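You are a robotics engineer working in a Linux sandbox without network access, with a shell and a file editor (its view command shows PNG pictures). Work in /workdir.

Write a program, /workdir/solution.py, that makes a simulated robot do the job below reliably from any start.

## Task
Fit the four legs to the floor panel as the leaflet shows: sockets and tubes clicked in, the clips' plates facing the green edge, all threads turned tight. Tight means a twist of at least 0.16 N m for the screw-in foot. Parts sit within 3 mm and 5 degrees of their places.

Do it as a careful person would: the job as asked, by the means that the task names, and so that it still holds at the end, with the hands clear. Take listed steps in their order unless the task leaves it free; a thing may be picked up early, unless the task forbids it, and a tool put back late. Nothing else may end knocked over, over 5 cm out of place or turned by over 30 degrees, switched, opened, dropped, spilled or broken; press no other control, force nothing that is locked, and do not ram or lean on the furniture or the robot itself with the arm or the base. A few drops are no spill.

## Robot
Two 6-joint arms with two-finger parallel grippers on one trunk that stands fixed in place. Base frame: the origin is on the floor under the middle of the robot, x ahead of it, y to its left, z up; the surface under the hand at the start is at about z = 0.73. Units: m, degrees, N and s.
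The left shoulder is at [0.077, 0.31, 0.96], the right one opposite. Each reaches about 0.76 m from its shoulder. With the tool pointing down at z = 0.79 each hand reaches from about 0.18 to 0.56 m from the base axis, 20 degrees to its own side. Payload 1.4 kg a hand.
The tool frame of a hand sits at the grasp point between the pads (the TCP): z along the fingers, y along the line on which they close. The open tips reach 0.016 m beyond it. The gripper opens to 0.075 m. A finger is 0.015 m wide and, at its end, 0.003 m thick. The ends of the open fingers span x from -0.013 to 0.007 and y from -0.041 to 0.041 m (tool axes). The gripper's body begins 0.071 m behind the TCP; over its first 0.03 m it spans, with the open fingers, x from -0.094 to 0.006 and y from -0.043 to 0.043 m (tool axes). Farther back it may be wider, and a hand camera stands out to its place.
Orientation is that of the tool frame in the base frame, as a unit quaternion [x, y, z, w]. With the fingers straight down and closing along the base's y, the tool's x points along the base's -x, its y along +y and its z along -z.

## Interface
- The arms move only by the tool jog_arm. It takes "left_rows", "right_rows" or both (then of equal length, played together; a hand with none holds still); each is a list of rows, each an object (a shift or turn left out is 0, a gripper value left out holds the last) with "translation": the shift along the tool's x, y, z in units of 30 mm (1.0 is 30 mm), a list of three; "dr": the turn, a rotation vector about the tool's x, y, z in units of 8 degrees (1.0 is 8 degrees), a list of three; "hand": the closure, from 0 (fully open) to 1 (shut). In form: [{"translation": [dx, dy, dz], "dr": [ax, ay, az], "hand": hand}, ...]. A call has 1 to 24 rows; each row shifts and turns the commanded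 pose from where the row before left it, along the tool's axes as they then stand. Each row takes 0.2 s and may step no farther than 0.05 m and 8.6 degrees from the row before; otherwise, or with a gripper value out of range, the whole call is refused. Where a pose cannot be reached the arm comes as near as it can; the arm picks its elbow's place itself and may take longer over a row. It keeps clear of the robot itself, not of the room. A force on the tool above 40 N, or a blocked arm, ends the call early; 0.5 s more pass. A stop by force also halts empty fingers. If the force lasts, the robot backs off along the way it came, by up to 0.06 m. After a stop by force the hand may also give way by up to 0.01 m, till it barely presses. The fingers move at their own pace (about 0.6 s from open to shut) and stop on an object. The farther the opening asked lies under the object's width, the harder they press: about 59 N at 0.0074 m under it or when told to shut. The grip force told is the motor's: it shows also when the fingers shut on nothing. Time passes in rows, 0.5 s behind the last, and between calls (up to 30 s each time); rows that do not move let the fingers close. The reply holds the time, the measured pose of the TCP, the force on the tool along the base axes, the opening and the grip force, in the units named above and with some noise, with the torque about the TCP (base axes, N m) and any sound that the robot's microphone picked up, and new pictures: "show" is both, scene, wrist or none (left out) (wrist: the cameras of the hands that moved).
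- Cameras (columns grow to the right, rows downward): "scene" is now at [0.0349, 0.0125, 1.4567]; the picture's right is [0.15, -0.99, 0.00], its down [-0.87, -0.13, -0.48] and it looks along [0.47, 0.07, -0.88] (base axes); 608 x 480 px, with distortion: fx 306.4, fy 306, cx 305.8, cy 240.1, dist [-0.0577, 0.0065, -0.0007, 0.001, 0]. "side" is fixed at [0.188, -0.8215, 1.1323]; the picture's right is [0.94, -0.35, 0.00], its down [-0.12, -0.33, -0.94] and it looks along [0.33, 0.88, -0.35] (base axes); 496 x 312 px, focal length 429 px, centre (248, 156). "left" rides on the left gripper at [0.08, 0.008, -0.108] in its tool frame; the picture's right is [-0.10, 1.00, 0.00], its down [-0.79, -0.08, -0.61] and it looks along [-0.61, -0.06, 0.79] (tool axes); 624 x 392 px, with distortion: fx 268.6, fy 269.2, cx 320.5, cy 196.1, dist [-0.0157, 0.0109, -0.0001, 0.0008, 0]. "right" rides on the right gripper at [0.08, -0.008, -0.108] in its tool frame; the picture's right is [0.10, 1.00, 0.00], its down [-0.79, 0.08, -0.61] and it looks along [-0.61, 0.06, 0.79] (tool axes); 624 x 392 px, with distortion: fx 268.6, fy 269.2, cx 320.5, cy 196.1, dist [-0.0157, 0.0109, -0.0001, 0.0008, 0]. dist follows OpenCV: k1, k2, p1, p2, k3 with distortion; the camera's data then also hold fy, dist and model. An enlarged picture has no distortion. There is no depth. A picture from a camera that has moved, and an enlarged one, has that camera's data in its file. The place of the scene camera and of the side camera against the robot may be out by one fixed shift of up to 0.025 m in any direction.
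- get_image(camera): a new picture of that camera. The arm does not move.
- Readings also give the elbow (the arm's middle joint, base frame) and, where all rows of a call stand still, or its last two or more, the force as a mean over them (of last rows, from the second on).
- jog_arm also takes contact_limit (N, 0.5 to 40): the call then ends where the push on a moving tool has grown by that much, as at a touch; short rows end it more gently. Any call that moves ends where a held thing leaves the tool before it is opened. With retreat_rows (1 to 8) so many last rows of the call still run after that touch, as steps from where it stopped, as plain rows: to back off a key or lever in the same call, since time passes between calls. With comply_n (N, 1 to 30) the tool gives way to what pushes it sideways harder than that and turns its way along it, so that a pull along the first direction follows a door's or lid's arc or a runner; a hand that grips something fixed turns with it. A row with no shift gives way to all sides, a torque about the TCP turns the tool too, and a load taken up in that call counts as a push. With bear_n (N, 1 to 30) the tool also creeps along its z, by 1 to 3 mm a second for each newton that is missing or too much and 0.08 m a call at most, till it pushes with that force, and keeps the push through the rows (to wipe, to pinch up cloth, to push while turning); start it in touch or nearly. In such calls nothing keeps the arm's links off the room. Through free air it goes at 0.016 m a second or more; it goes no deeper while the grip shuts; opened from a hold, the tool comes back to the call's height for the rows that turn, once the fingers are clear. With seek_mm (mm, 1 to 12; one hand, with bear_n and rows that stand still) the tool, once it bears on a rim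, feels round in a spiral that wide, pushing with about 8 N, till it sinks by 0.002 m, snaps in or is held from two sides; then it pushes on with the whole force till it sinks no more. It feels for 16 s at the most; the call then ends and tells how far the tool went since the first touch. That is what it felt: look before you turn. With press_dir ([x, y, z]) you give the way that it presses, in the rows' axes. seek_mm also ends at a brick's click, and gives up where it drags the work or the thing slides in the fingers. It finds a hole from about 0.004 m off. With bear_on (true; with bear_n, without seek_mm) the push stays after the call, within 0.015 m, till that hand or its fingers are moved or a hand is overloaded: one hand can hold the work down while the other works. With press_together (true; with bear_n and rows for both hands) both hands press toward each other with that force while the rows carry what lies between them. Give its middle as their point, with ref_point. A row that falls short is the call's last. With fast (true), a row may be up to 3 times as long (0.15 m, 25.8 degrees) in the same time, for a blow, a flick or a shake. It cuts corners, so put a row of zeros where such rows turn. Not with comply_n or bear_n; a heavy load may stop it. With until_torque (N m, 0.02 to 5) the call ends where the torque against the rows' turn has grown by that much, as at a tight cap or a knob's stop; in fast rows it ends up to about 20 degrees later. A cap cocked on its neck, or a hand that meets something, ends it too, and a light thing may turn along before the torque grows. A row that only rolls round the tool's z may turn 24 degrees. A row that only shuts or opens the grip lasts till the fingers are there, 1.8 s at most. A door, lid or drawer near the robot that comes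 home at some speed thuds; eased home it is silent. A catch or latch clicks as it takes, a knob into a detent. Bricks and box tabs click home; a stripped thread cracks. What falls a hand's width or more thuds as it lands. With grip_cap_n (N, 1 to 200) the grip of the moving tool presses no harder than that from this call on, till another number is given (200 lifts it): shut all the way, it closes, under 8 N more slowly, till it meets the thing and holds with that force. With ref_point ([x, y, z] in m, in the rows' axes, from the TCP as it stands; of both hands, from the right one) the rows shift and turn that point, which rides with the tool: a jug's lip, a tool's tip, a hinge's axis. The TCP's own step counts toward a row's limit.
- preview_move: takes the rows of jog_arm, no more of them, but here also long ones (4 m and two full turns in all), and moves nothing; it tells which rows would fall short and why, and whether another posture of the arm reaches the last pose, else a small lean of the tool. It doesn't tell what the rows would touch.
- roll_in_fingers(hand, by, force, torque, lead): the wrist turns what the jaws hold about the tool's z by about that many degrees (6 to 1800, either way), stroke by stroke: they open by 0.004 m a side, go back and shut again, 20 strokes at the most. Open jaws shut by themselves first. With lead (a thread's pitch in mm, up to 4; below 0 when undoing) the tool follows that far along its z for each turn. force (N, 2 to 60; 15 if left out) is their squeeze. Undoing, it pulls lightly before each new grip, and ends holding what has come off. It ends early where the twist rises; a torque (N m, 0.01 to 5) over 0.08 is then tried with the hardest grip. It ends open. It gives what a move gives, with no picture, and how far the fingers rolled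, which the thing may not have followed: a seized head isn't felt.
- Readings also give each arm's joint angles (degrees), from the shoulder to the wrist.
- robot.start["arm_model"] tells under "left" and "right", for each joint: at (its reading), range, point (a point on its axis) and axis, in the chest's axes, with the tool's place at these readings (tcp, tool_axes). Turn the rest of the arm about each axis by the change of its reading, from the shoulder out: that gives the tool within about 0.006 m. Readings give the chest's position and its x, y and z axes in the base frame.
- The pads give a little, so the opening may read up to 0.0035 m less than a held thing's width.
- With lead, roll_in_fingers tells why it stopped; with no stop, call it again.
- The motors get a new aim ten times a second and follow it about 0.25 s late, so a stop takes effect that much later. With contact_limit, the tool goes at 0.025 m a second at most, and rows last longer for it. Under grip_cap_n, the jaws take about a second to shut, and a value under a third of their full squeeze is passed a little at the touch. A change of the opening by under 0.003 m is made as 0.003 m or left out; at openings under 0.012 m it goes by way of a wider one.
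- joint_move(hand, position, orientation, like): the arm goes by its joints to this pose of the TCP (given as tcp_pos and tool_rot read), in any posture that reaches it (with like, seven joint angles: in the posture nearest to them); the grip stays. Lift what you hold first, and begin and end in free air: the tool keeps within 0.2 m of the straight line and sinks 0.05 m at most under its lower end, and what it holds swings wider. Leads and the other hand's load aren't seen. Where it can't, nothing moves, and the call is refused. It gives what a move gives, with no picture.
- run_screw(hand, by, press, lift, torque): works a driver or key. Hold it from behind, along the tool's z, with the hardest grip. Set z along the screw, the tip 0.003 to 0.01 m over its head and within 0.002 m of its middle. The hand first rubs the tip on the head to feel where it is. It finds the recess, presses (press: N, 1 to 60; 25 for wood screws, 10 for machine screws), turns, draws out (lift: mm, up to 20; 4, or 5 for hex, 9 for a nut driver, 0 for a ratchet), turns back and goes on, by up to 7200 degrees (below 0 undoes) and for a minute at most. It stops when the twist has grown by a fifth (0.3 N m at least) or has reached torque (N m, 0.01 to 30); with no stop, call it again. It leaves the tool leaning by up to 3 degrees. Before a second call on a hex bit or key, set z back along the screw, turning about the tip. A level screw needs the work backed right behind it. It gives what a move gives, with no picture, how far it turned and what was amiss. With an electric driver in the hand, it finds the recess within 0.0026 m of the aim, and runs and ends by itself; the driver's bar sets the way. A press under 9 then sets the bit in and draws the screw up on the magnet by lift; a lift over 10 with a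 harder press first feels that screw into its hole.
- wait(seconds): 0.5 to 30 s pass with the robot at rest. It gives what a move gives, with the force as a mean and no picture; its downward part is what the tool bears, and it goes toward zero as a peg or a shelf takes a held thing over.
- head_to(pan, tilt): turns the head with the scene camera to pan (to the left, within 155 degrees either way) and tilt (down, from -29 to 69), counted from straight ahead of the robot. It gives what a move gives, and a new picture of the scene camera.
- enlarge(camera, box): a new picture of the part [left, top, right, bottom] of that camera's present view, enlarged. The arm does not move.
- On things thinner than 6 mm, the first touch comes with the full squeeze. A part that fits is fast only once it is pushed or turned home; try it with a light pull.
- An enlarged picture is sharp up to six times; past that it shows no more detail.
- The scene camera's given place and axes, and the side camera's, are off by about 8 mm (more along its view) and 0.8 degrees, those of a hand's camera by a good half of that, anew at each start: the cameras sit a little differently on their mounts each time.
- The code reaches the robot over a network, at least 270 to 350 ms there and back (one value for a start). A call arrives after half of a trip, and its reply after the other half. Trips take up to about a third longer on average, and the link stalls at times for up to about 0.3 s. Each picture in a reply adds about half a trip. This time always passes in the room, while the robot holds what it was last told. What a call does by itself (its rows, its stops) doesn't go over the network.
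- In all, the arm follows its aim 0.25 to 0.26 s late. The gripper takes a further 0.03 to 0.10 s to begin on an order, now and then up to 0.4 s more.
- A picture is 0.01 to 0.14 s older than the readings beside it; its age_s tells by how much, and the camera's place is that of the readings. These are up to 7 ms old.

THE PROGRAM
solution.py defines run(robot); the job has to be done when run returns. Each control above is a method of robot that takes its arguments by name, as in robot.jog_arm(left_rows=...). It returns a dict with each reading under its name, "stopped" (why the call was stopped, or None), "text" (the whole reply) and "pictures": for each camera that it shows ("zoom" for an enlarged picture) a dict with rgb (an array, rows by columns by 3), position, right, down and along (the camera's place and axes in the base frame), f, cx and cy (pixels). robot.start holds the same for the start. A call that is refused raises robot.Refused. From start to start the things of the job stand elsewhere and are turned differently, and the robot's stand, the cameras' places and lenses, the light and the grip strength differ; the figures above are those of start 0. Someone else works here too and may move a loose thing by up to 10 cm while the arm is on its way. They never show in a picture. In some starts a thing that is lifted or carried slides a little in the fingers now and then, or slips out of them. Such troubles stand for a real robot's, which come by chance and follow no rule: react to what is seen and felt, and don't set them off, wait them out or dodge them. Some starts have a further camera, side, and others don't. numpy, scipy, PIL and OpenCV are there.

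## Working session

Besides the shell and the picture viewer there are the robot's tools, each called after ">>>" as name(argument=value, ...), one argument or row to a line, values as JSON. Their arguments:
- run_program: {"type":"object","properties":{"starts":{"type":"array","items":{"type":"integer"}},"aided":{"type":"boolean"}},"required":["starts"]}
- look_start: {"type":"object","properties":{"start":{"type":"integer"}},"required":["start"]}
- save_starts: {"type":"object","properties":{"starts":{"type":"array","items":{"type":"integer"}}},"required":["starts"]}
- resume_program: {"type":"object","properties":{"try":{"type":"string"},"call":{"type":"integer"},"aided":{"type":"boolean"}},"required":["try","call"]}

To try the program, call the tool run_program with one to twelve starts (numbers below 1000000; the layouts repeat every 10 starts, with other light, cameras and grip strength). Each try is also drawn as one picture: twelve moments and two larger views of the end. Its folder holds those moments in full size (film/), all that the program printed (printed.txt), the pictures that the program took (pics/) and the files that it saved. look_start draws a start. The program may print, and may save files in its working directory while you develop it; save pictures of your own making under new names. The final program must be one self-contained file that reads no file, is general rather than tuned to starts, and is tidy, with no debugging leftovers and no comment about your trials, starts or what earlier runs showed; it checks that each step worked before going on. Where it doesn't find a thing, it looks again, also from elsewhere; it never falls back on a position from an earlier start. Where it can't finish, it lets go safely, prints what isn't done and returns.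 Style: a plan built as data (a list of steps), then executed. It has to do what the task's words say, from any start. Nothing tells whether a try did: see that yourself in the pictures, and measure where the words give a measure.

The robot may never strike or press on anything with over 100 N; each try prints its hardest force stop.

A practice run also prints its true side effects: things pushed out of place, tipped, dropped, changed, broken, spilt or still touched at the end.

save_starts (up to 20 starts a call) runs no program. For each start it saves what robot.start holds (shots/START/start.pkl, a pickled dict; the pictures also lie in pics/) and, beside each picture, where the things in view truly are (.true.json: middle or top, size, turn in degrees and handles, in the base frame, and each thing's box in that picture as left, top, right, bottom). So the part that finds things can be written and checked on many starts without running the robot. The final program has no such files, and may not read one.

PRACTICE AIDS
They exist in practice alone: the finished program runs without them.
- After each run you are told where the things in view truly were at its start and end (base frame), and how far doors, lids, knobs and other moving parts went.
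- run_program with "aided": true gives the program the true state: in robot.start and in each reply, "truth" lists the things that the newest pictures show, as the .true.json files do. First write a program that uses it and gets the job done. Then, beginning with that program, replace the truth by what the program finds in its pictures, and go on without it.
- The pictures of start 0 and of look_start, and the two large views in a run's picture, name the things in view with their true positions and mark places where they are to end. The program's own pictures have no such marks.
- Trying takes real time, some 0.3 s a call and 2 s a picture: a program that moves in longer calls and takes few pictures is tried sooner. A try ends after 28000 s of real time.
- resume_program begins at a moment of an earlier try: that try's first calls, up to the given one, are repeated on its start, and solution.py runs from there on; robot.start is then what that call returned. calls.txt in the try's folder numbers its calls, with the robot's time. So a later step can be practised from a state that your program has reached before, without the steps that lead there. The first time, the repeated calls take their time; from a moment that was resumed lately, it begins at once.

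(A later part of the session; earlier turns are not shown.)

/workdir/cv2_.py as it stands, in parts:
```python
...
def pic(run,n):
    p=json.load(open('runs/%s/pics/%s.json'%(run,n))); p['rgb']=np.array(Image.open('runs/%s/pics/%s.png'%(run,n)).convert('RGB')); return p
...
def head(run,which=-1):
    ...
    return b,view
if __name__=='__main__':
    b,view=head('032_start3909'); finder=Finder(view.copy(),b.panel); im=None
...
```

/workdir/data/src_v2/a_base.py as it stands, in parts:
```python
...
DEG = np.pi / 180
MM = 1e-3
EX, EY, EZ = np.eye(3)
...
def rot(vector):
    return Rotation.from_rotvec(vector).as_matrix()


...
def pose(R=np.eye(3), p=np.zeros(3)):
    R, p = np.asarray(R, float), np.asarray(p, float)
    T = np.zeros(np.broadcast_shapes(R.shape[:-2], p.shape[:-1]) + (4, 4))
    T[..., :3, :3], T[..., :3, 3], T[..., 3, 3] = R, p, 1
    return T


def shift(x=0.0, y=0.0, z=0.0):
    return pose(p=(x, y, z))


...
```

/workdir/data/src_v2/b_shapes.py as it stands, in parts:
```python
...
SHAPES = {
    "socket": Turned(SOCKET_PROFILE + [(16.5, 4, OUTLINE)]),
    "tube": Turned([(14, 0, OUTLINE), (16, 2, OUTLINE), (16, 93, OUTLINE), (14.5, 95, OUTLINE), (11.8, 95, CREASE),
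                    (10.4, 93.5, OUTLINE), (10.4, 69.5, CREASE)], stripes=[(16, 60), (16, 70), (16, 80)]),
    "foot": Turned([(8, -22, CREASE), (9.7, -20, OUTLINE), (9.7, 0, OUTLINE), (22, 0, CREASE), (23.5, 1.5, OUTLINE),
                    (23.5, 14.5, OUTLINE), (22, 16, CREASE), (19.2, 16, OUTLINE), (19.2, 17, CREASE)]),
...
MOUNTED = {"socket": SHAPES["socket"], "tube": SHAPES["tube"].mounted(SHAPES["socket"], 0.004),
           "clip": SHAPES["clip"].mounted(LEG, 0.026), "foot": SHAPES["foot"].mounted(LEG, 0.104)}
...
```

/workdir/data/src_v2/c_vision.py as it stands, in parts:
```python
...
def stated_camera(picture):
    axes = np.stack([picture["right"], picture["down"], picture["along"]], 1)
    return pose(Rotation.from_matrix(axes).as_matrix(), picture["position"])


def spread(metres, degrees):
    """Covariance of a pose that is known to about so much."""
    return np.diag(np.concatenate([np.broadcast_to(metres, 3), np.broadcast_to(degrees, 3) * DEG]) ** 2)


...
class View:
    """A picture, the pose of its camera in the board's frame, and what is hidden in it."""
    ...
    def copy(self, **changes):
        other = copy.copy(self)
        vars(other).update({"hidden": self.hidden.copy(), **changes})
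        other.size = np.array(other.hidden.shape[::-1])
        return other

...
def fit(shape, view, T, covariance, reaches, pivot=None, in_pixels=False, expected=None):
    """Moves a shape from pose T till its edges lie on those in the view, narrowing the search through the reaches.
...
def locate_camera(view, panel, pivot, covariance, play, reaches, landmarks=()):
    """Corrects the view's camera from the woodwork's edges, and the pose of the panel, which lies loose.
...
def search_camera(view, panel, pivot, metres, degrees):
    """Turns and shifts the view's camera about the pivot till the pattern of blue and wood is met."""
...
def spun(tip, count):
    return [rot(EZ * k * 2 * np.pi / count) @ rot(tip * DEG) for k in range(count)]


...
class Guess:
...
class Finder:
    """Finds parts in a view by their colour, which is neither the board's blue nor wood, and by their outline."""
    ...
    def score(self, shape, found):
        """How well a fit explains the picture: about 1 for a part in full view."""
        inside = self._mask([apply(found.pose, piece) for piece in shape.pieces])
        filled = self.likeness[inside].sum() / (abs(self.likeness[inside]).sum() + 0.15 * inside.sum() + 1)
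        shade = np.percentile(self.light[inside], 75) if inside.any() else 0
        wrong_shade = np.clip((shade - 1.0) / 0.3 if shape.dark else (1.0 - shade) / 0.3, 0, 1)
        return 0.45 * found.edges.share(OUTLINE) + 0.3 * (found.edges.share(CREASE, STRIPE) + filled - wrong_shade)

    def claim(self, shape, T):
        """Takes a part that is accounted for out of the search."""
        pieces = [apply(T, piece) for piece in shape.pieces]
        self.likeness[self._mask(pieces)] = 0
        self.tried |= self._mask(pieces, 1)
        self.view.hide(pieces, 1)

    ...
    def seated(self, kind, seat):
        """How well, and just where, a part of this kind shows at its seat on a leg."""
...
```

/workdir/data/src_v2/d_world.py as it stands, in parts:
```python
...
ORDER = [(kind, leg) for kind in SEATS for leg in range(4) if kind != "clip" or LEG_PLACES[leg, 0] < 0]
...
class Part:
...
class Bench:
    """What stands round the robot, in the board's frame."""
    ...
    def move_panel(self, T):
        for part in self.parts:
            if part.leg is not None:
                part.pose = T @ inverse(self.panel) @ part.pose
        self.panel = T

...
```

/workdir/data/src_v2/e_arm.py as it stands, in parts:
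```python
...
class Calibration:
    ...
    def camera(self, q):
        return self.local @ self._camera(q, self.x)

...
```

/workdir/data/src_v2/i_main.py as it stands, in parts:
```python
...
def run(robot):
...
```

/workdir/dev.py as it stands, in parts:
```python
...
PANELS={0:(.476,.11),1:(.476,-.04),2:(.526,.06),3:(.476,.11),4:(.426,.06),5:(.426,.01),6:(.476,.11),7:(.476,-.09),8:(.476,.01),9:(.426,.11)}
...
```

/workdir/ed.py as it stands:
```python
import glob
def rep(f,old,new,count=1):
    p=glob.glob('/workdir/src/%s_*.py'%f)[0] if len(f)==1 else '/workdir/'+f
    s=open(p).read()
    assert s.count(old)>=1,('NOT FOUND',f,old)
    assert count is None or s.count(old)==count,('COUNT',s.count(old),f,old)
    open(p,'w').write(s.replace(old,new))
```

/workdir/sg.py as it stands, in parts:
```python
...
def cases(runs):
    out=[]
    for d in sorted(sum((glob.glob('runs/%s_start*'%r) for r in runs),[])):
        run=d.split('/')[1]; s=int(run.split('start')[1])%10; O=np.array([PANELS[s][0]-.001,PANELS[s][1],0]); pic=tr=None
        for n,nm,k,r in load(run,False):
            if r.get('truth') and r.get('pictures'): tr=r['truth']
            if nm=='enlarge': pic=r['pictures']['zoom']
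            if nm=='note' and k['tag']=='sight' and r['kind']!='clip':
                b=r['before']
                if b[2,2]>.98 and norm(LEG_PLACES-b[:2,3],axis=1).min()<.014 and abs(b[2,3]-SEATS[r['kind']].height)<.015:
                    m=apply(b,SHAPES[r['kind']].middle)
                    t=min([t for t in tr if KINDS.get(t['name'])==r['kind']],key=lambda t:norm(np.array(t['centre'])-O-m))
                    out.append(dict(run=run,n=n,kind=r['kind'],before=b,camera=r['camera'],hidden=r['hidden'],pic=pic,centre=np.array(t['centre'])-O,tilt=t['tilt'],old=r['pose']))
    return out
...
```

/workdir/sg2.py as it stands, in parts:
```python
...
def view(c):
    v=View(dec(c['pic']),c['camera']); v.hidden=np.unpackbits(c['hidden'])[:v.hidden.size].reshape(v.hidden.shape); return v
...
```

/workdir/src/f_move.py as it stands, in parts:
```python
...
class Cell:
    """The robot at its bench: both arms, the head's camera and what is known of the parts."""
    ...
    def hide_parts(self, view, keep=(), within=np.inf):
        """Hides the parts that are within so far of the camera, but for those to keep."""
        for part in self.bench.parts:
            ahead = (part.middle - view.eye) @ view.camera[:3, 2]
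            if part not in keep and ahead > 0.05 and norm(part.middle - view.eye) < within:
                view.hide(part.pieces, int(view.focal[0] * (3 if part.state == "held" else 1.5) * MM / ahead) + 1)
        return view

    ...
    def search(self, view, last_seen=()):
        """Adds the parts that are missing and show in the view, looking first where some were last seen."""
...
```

View /workdir/v/cv2.png

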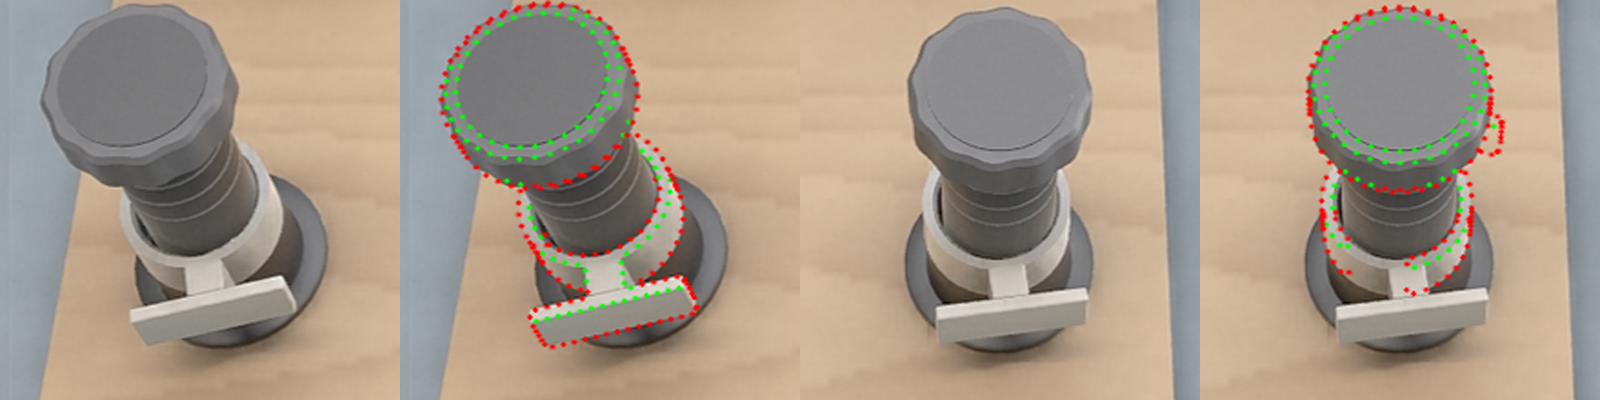

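```bash
cd /workdir
cat > cv3.py <<'E'
from cv2_ import *
import time
from multiprocessing import Pool
def job(run):
    import os
    out=[]
    try: b,view=head(run)
    except Exception as e: return run+' ERR '+repr(e)
    finder=Finder(view.copy(),b.panel); shape=MOUNTED['clip']; doubt=spread([0.7*MM,0.7*MM,1.5*MM],[1,1,6])
    for leg in range(4): finder.claim(SHAPES['foot'],finder.seated('foot',b.seat('foot',leg)).pose)
    for leg in (3,2):
        seat=b.seat('clip',leg); res=[]
        for off in (0,2.5):
            t=time.time(); fs=[fit(shape,finder.view,seat@pose(rot(EZ*(a+off)*DEG)),doubt,np.array([3,2,1.2,1])*MM,seat[:3,3]) for a in np.arange(0,360,5)]
            sc=np.array([finder.score(shape,f) for f in fs]); yaw=np.array([np.arctan2(*(b.panel[:3,:3].T@f.pose[:3,0])[[1,0]])/DEG for f in fs]); i=sc.argmax()
            res.append('%5.1f %.2f (other %.2f)'%(yaw[i],sc[i],sc[abs(yaw-yaw[i])>3].max()))
        worst=[]
        for off in (0,5,7.5,10):
            fs=[fit(shape,finder.view,seat@pose(rot(EZ*(a+off)*DEG)),doubt,np.array([3,2,1.2,1])*MM) for a in np.arange(0,360,15)]
            f=max(fs,key=lambda f:finder.score(shape,f)); worst.append('%.0f'%(np.arctan2(*(b.panel[:3,:3].T@f.pose[:3,0])[[1,0]])/DEG))
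        out.append(' '.join(res)+' old:'+','.join(worst))
    return run[4:]+' pan %.1f | '%(np.arctan2(b.panel[1,0],b.panel[0,0])/DEG)+' | '.join(out)+' %.1fs'%0
if __name__=='__main__':
    runs=[d.split('/')[1] for r in sys.argv[1:] for d in sorted(glob.glob('runs/%s_start*'%r)) if '3565' not in d]
    with Pool(4) as p:
        for l in p.imap(job,runs): print(l,flush=True)
E
nproc; time python cv3.py 028 029 032
```

```text
2
start1000 pan -0.3 |   1.8 0.90 (other 0.69)   1.8 0.90 (other 0.69) old:2,2,2,2 |  -2.3 0.92 (other 0.69)  -2.3 0.92 (other 0.71) old:-2,-2,-2,-2 0.0s
start1111 pan -0.2 |   1.1 0.95 (other 0.67)   1.0 0.95 (other 0.72) old:1,1,1,1 |   0.5 0.94 (other 0.67)   0.5 0.94 (other 0.65) old:1,1,1,1 0.0s
start1222 pan -2.9 |   0.5 0.94 (other 0.73)   0.5 0.94 (other 0.75) old:1,1,1,1 |  -0.1 0.97 (other 0.73)  -0.1 0.97 (other 0.72) old:-0,-0,-0,-0 0.0s
start1333 pan -0.1 |   1.0 0.88 (other 0.67)   1.0 0.88 (other 0.67) old:1,1,1,1 |  -0.2 0.91 (other 0.67)  -0.2 0.91 (other 0.68) old:-0,-3,-0,-0 0.0s
start1444 pan -0.7 |   1.5 0.95 (other 0.75)   1.5 0.96 (other 0.74) old:1,1,1,1 |  -0.3 0.94 (other 0.68)  -0.3 0.94 (other 0.68) old:-0,-0,-0,-0 0.0s
start1555 pan -0.8 |   1.0 0.95 (other 0.74)   1.0 0.95 (other 0.72) old:1,1,1,1 |  -1.5 0.92 (other 0.67)  -1.5 0.92 (other 0.69) old:-1,4,-1,-2 0.0s
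start1666 pan -0.8 |   1.2 0.86 (other 0.66)   1.2 0.87 (other 0.66) old:1,1,1,1 |   0.7 0.93 (other 0.68)   0.7 0.93 (other 0.66) old:1,1,1,1 0.0s
start1777 pan -1.9 |   1.0 0.96 (other 0.70)   1.0 0.96 (other 0.70) old:1,1,1,1 |   0.1 0.89 (other 0.65)   0.1 0.89 (other 0.68) old:0,0,0,0 0.0s
start1888 pan -0.5 |   1.2 0.92 (other 0.70)   1.2 0.92 (other 0.73) old:1,1,1,1 |  -0.3 0.93 (other 0.73)  -0.2 0.93 (other 0.74) old:-0,-0,4,-0 0.0s
start1999 pan -1.4 |  -0.1 0.92 (other 0.77)  -0.1 0.92 (other 0.77) old:-0,-0,-0,-0 |   0.9 0.93 (other 0.74)   0.9 0.93 (other 0.74) old:1,1,1,1 0.0s
start2342 pan -0.4 |   1.4 0.84 (other 0.66)   1.4 0.84 (other 0.66) old:1,1,1,1 |  -1.2 0.87 (other 0.61)  -1.2 0.87 (other 0.61) old:-1,-1,-1,-1 0.0s
start2566 pan -0.5 |   1.3 0.86 (other 0.64)   1.4 0.86 (other 0.64) old:1,1,1,1 |  -0.3 0.90 (other 0.66)  -0.2 0.90 (other 0.66) old:-0,-0,-4,-0 0.0s
start3010 pan -4.9 |   1.5 0.92 (other 0.72)   1.5 0.92 (other 0.70) old:2,2,2,2 |   1.4 0.97 (other 0.70)   1.4 0.97 (other 0.68) old:1,1,1,1 0.0s
start3121 pan -2.3 |   0.9 0.97 (other 0.71)   0.9 0.97 (other 0.71) old:1,1,1,1 |   0.4 0.95 (other 0.73)   0.5 0.95 (other 0.70) old:0,0,0,0 0.0s
start3232 pan -0.3 |   1.1 0.91 (other 0.70)   1.1 0.91 (other 0.69) old:1,1,-2,1 |   0.1 0.94 (other 0.75)   0.2 0.95 (other 0.68) old:0,0,0,0 0.0s
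start3343 pan -1.4 |   1.1 0.94 (other 0.72)   1.1 0.94 (other 0.67) old:1,1,1,1 |   1.1 0.95 (other 0.70)   1.1 0.95 (other 0.69) old:1,1,1,1 0.0s
start3454 pan 0.1 |   0.4 0.89 (other 0.68)   0.4 0.88 (other 0.72) old:0,0,0,0 |   0.9 0.88 (other 0.64)   0.9 0.88 (other 0.64) old:1,1,1,1 0.0s
start3676 pan -0.7 |   1.0 0.93 (other 0.74)   1.0 0.93 (other 0.74) old:1,1,1,1 |  -2.5 0.95 (other 0.72)  -2.4 0.95 (other 0.71) old:-2,-2,-2,-2 0.0s
start3787 pan -1.6 |   0.7 0.95 (other 0.72)   0.7 0.95 (other 0.74) old:1,1,-6,1 |   0.1 0.93 (other 0.71)   0.1 0.92 (other 0.68) old:0,0,0,-2 0.0s
start3898 pan -1.5 |   0.9 0.90 (other 0.66)   1.0 0.89 (other 0.65) old:1,1,2,1 |   0.4 0.92 (other 0.68)   0.4 0.92 (other 0.68) old:0,0,0,-1 0.0s
start3909 pan -0.5 |  14.4 0.94 (other 0.75)  14.4 0.94 (other 0.77) old:15,15,15,15 |   7.3 0.91 (other 0.68)   7.3 0.92 (other 0.69) old:162,7,7,7 0.0s
real	1m33.041s
user	2m56.999s
sys	0m0.988s
```

```bash
cd /workdir && cat > pm.py <<'E'
import re,glob,sys,numpy as np
for f in sorted(sum((glob.glob('runs/%s_start*/log.txt'%r) for r in sys.argv[1:]),[])):
    step=None; last=np.zeros(3); out=[]; tw=''
    for l in open(f):
        m=re.search(r'STEP (\d+)',l)
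        if m: step=int(m[1])
        if 'take' in l or 'strokes' in l: what=re.sub(r'\(.*\)|\s+',' ',l[10:]).strip()
        if 'twists' in l: tw=max([int(x.split(':')[1]) for x in l.split()[3:]] or [0]); prev=(step,what,tw)
        m=re.search(r'panel \((\S+) (\S+)\) (\S+)',l)
        if m and ('OK' in l or 'head' in l):
            p=np.array([float(x) for x in m.groups()]); d=p-last
            if np.hypot(*d[:2])>1.6 or abs(d[2])>.55: out.append('s%d@%s(%.0f %.0f %.1f)'%(step,l.split()[0],*d)+(' [%d %s max%s]'%prev if step>12 else '')); 
            last=p
    print(f.split('/')[1],'end',last,' '.join(out))
E
python pm.py 026 027
```

```text
026_start60 end [ 1.5 -0.1 -1.3] s16@879(2 1 -0.9) [15 strokes left lean 0 120 max74]
026_start63 end [ 1.1  0.4 -0.7] s16@856(1 1 -0.6) [15 strokes left lean 0 120 max72]
026_start64 end [ 0.4  0.6 -0.5] s16@805(1 1 -0.6) [15 strokes left lean 0 120 max70]
026_start65 end [ 1.3 -0.6 -1. ] s16@874(1 -0 -0.8) [15 strokes left lean 0 120 max85]
026_start66 end [-0.6  0.8 -1.4] s4@122(-2 -1 0.2) s9@348(1 1 0.8) s16@1057(1 1 -0.7) [15 strokes left lean 0 120 max72]
026_start67 end [ 0.7 -0.5 -0.9] 
026_start68 end [-2.1  1.5 -1.1] s7@203(4 -1 -0.7) s16@836(-2 0 -0.3) [15 strokes left lean 0 120 max78]
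026_start69 end [-3.9 -3.4 -3.2] s13@557(-5 -2 -2.6) [12 strokes right lean 35 110 max69]
027_start70 end [-1.1  1.1  0.5] 
027_start71 end [ 0.5 -0.3 -0. ] 
027_start72 end [-1.  -1.  -0.6] s10@331(1 -1 -0.9)
027_start73 end [ 0.1  0.7 -0.5] 
027_start74 end [ 1.1 -0.3  0.3] 
027_start76 end [ 0.   1.3 -1.4] s16@962(1 1 -0.7) [15 strokes left lean 0 120 max89]
027_start78 end [ 0.7  0.3 -0.5] 
027_start79 end [-1.1  0.7  0.4] s7@211(1 1 1.0)
```

```bash
cd /workdir && python - <<'E'
from ed import rep
rep('c','''        starts = {"clip": [seat @ pose(R) for R in spun(EX * 0, 24)],''','''        starts = {"clip": [seat @ pose(R) for R in spun(EX * 0, 72)],''')
rep('c','''        fits = [fit(shape, self.view, T, doubt, np.array([3, 2, 1.2, 1]) * MM) for T in starts]
        return max((Guess(kind, found.pose, True''','''        pivot = seat[:3, 3] if kind == "clip" else None
        fits = [fit(shape, self.view, T, doubt, np.array([3, 2, 1.2, 1]) * MM, pivot) for T in starts]
        return max((Guess(kind, found.pose, True''')
E
for f in runs/02[67]_start*/log.txt; do grep -E "strokes|twists" $f | sed -E 's/^ *[0-9]+ +[0-9]+ +//' | paste - - | awk -v r=$(echo $f | cut -d/ -f2 | cut -c10-) '{s=r" "$2" "$4" "$5" |"; n=0; for(i=7;i<=NF;i++){split($i,a,":"); if(a[1]>1030) s=s" "a[2]}; split($NF,a,":"); print s" @"a[1]}' | cut -c1-150; done
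```

```text
60 left 40 90 | -4 1 1 5 19 18 19 63 51 88 @1090
60 left 20 120 | -5 -2 4 16 21 25 26 23 43 93 52 100 @1094
60 right 5 120 | 5 8 2 12 27 32 35 32 34 68 40 86 @1101
60 left 0 120 | 6 2 6 15 22 25 30 28 31 74 38 67 @1094
63 left 45 100 | 12 1 14 5 15 23 15 25 27 28 33 51 69 58 @1097
63 left 25 120 | 10 10 18 18 22 23 29 34 35 37 33 39 81 59 @1093
63 left 5 120 | 4 0 7 17 24 26 26 28 30 57 41 87 @1094
63 left 0 120 | 0 0 3 17 18 22 26 27 28 29 72 36 70 @1097
64 right 25 110 | 0 1 19 22 22 31 30 32 37 37 33 45 101 66 @1088
64 left 10 120 | -2 -2 0 9 26 22 30 77 31 79 @1095
64 right 0 120 | 7 5 12 25 24 34 35 32 59 36 79 @1091
64 left 0 120 | 6 5 4 18 18 23 26 31 30 31 67 44 70 @1097
65 right 20 120 | -1 0 5 18 21 32 32 30 56 43 64 @1091
65 left 20 120 | 0 -3 7 18 21 28 27 40 92 53 95 @1091
65 right 0 120 | 2 5 2 16 21 21 27 28 34 30 40 83 38 73 @1100
65 left 0 120 | -1 2 7 3 2 1 4 7 14 25 28 33 38 41 18 23 52 85 37 76 @1158
66 left 45 100 | 5 -15 -1 -1 -7 1 0 -4 4 -2 3 -9 -9 0 6 5 3 -3 0 10 7 4 3 -1 0 -1 7 3 6 7 6 6 18 -3 7 7 -4 5 2 7 11 3 7 14 -2 1 1 -4 0 6 8 9 4 0 -8 0 
66 left 40 90 | 35 41 78 66 @1174
66 left 20 110 | 0 5 1 7 11 24 26 28 31 30 31 69 38 66 @1109
66 left 5 120 | 0 3 4 5 17 21 24 23 29 33 30 52 95 43 57 @1110
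66 left 0 120 | 4 1 4 14 22 27 29 29 72 33 67 @1098
67 right 30 120 | -7 3 3 14 20 18 28 29 33 33 73 43 52 65 @1107
67 left 45 90 | -2 7 3 9 11 18 11 20 63 63 @1104
67 right 0 120 | 12 10 11 23 26 29 29 34 34 33 67 41 83 @1097
67 right 10 120 | 12 12 12 25 31 34 34 33 38 38 72 47 93 @1097
68 right 40 95 | 5 1 0 11 12 55 58 @1090
68 left 30 100 | 0 0 -4 1 9 22 14 120 52 102 @1099
68 right 0 120 | 3 6 12 23 19 27 32 32 34 51 92 49 75 @1097
68 left 0 120 | -1 2 5 11 27 29 26 27 63 35 78 @1098
69 right 35 110 | -17 -22 -23 1 12 37 45 69 44 59 @1097
69 left 10 120 | 8 5 17 19 22 20 23 32 33 34 51 96 48 93 @1093
69 right 0 120 | -3 1 1 13 22 30 26 49 91 34 64 @1097
69 left 0 120 | 0 2 3 7 17 20 23 29 31 35 33 54 96 37 74 @1103
70 left 40 90 | 19 -2 4 6 20 20 25 26 26 27 68 60 @1089
70 left 20 120 | 0 9 14 22 30 32 34 30 70 55 @1088
70 left 5 120 | 5 1 6 14 28 30 34 33 35 70 44 92 @1101
70 left 0 120 | 7 6 9 20 25 24 30 34 32 49 91 34 65 @1097
71 right 30 120 | 15 13 16 19 16 18 29 30 36 35 40 39 48 106 63 @1089
71 left 40 100 | -1 8 2 3 12 25 33 29 27 49 75 56 @1098
71 right 0 120 | 5 2 2 11 22 24 28 31 33 44 87 42 89 @1097
71 left 0 120 | 7 11 9 20 26 30 28 32 34 35 73 43 83 @1097
72 right 45 60 | 14 15 28 9 18 11 37 33 36 33 88 69 @1086
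72 left 45 100 | 7 -5 8 13 9 27 35 30 97 62 @1092
72 right 10 110 | 7 7 16 22 23 25 33 35 37 37 36 50 97 64 @1088
72 left 0 120 | 5 6 9 19 23 25 32 31 35 33 53 94 35 80 @1100
73 left 45 100 | 21 18 25 21 32 15 25 14 9 10 32 21 28 27 65 67 @1098
73 left 25 120 | 5 6 13 26 24 31 27 27 30 71 45 59 @1094
73 left 5 120 | 6 6 6 18 19 22 27 27 31 32 63 41 87 @1097
73 left 0 120 | 4 7 12 24 26 29 31 33 33 53 94 44 81 @1097
74 right 25 110 | 16 0 0 18 24 26 31 30 38 42 41 47 48 44 95 69 @1091
74 left 10 120 | -7 -5 1 6 17 24 24 50 95 31 57 @1098
74 right 0 120 | 10 11 11 16 18 24 26 30 32 34 36 56 46 84 @1093
74 left 0 120 | 3 8 7 20 20 24 30 33 31 37 72 40 71 @1097
76 left 45 100 | 13 18 -4 4 6 -2 5 3 7 5 8 8 10 14 9 -4 -1 7 9 3 5 10 7 9 -2 -2 2 1 0 2 19 14 36 23 51 93 60 @1345
76 left 20 110 | 12 11 16 16 8 21 17 28 27 33 40 37 37 37 80 60 @1091
76 left 5 120 | -2 1 12 22 21 23 25 39 83 46 93 @1091
76 left 0 120 | 3 0 1 2 4 13 25 29 28 25 52 89 32 56 @1114
78 right 40 95 | 8 0 2 1 13 21 30 21 24 56 56 @1098
78 left 30 100 | 13 9 6 5 18 22 24 31 39 35 33 88 54 91 @1097
78 right 5 120 | 1 2 6 18 20 23 25 26 29 59 38 82 @1094
78 left 0 120 | 5 9 6 18 19 23 30 32 36 34 47 90 39 78 @1100
79 right 35 110 | 13 16 8 11 2 17 11 26 35 33 31 51 112 62 @1106
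79 left 10 120 | 4 9 4 2 9 8 17 23 25 30 32 26 51 89 46 65 @1127
79 right 0 120 | 2 8 6 18 20 21 28 30 31 32 40 83 36 61 @1100
79 left 0 120 | 1 1 2 4 7 20 24 24 28 29 26 55 39 78 @1114
```

```bash
cd /workdir && cat > pt.py <<'E'
"""panel pose through an unaided run, from the wrist pictures"""
from cv2_ import *
import os
run=sys.argv[1]; s=int(run.split('start')[1])%10; O=shift(-PANELS[s][0]+.001,-PANELS[s][1],0)
b=Bench(O); b.parts=[Part(k,b.seat(k,l),'fitted',l) for k,l in ORDER]
class C: bench=b
names=sorted((f[:-4] for f in os.listdir('runs/%s/pics'%run) if f.endswith(('left.png','right.png'))),key=lambda n:int(n.split('_')[0]))
out=[]
for n in names[4:]:
    p=pic(run,n); v=View(p,O@stated_camera(p)); piv=v.eye+v.camera[:3,2]*.15
    side=n.split('_')[1]; Cell.hide_parts(C,v); v.hidden[250:,100:540]=1; v.hidden[120:,220:440]=1
    try:
        search_camera(v,b.panel,piv,.008,2.5); r=locate_camera(v,b.panel,piv,spread(.01,3),.006,(16,12,8,5,3,2))
    except Exception: continue
    if r[2].support>.7 and r[3].support>.8 and len(r[3].hit)>35 and len(r[2].hit)>60: b.move_panel(r[0]); out.append('%s%s(%.0f %.0f %.1f)'%(n.split('_')[0],side[0],*r[0][:2,3]*1e3,np.arctan2(r[0][1,0],r[0][0,0])/DEG))
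print(run,' '.join(out))
E
python pt.py 032_start3010 & python pt.py 029_start1888; wait
```

```text
029_start1888 018r(1 1 0.1) 022l(0 0 -0.0) 254r(0 1 0.4) 262r(0 1 0.4) 567l(-1 -0 -0.3) 827l(0 0 -0.3)
032_start3010 022l(1 -1 -0.3) 394l(-0 -1 0.1) 399l(0 -0 0.0) 411l(18 -0 0.1) 802l(14 6 -4.3)
```

```bash
cd /workdir && ls && ls src data
```

```text
__pycache__
cache.py
cal1.py
cal2.py
cal3.py
cal4.py
cal5.py
ck.py
clipfit.py
close.py
cv1.py
cv2_.py
cv3.py
d12.py
d39.py
data
det.py
dev.py
dry.py
dry2.py
ed.py
exp
fy.py
hv.py
ik1.py
ik2.py
ins.py
l.sh
lg.sh
mk.sh
mont.py
pics
pinch.py
pl.py
pm.py
pt.py
raw.py
runs
sg.py
sg2.py
shots
solution.py
src
st.py
start0
t.py
t2.py
t3.py
t4.py
t5.py
t6.py
tidy1.py
tr.py
tw.py
unused.py
v
ws.py
data:
close_025_start51.pkl
close_025_start52.pkl
close_025_start54.pkl
close_025_start55.pkl
close_025_start56.pkl
close_025_start57.pkl
close_025_start58.pkl
close_025_start59.pkl
fits.pkl
layouts.pkl
mosaic0.pkl
mosaic1.pkl
mosaic2.pkl
mosaic3.pkl
mosaic4.pkl
mosaic5.pkl
mosaic6.pkl
mosaic7.pkl
mosaic8.pkl
mosaic9.pkl
onleg.pkl
solution_v1.py
solution_v2.py
solution_v3.py
src_025
src_026
src_027
src_old
src_pre_tidy
src_v2
tiles0.pkl
tiles1.pkl
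tiles2.pkl
tiles3.pkl
tiles4.pkl
tiles5.pkl
tiles6.pkl
tiles7.pkl
tiles8.pkl
tiles9.pkl

src:
a_base.py
b_shapes.py
c_vision.py
d_world.py
e_arm.py
f_move.py
g_plan.py
h_work.py
i_main.py
```

```bash
cd /workdir && cat src/*.py > /tmp/v4.py && diff /tmp/v4.py solution.py; wc /tmp/v4.py; awk 'length>120' /tmp/v4.py | wc -l
```

```text
856c856
<         starts = {"clip": [seat @ pose(R) for R in spun(EX * 0, 72)],
---
>         starts = {"clip": [seat @ pose(R) for R in spun(EX * 0, 24)],
859,860c859
<         pivot = seat[:3, 3] if kind == "clip" else None
<         fits = [fit(shape, self.view, T, doubt, np.array([3, 2, 1.2, 1]) * MM, pivot) for T in starts]
---
>         fits = [fit(shape, self.view, T, doubt, np.array([3, 2, 1.2, 1]) * MM) for T in starts]
  2522  15994 127338 /tmp/v4.py
0
```

```bash
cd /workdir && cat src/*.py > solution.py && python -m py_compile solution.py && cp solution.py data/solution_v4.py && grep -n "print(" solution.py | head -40
```

```text
2286:        print(f"While pressing a {part.kind} home: {trouble}.")
2464:                print(f"While clearing the {arm.side} hand: {trouble}.")
2508:            print(f"While trying to {step.text}: {trouble}.")
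2522:        print("Not done: " + "; ".join(left) + "." if left else "All four legs are fitted.")
```

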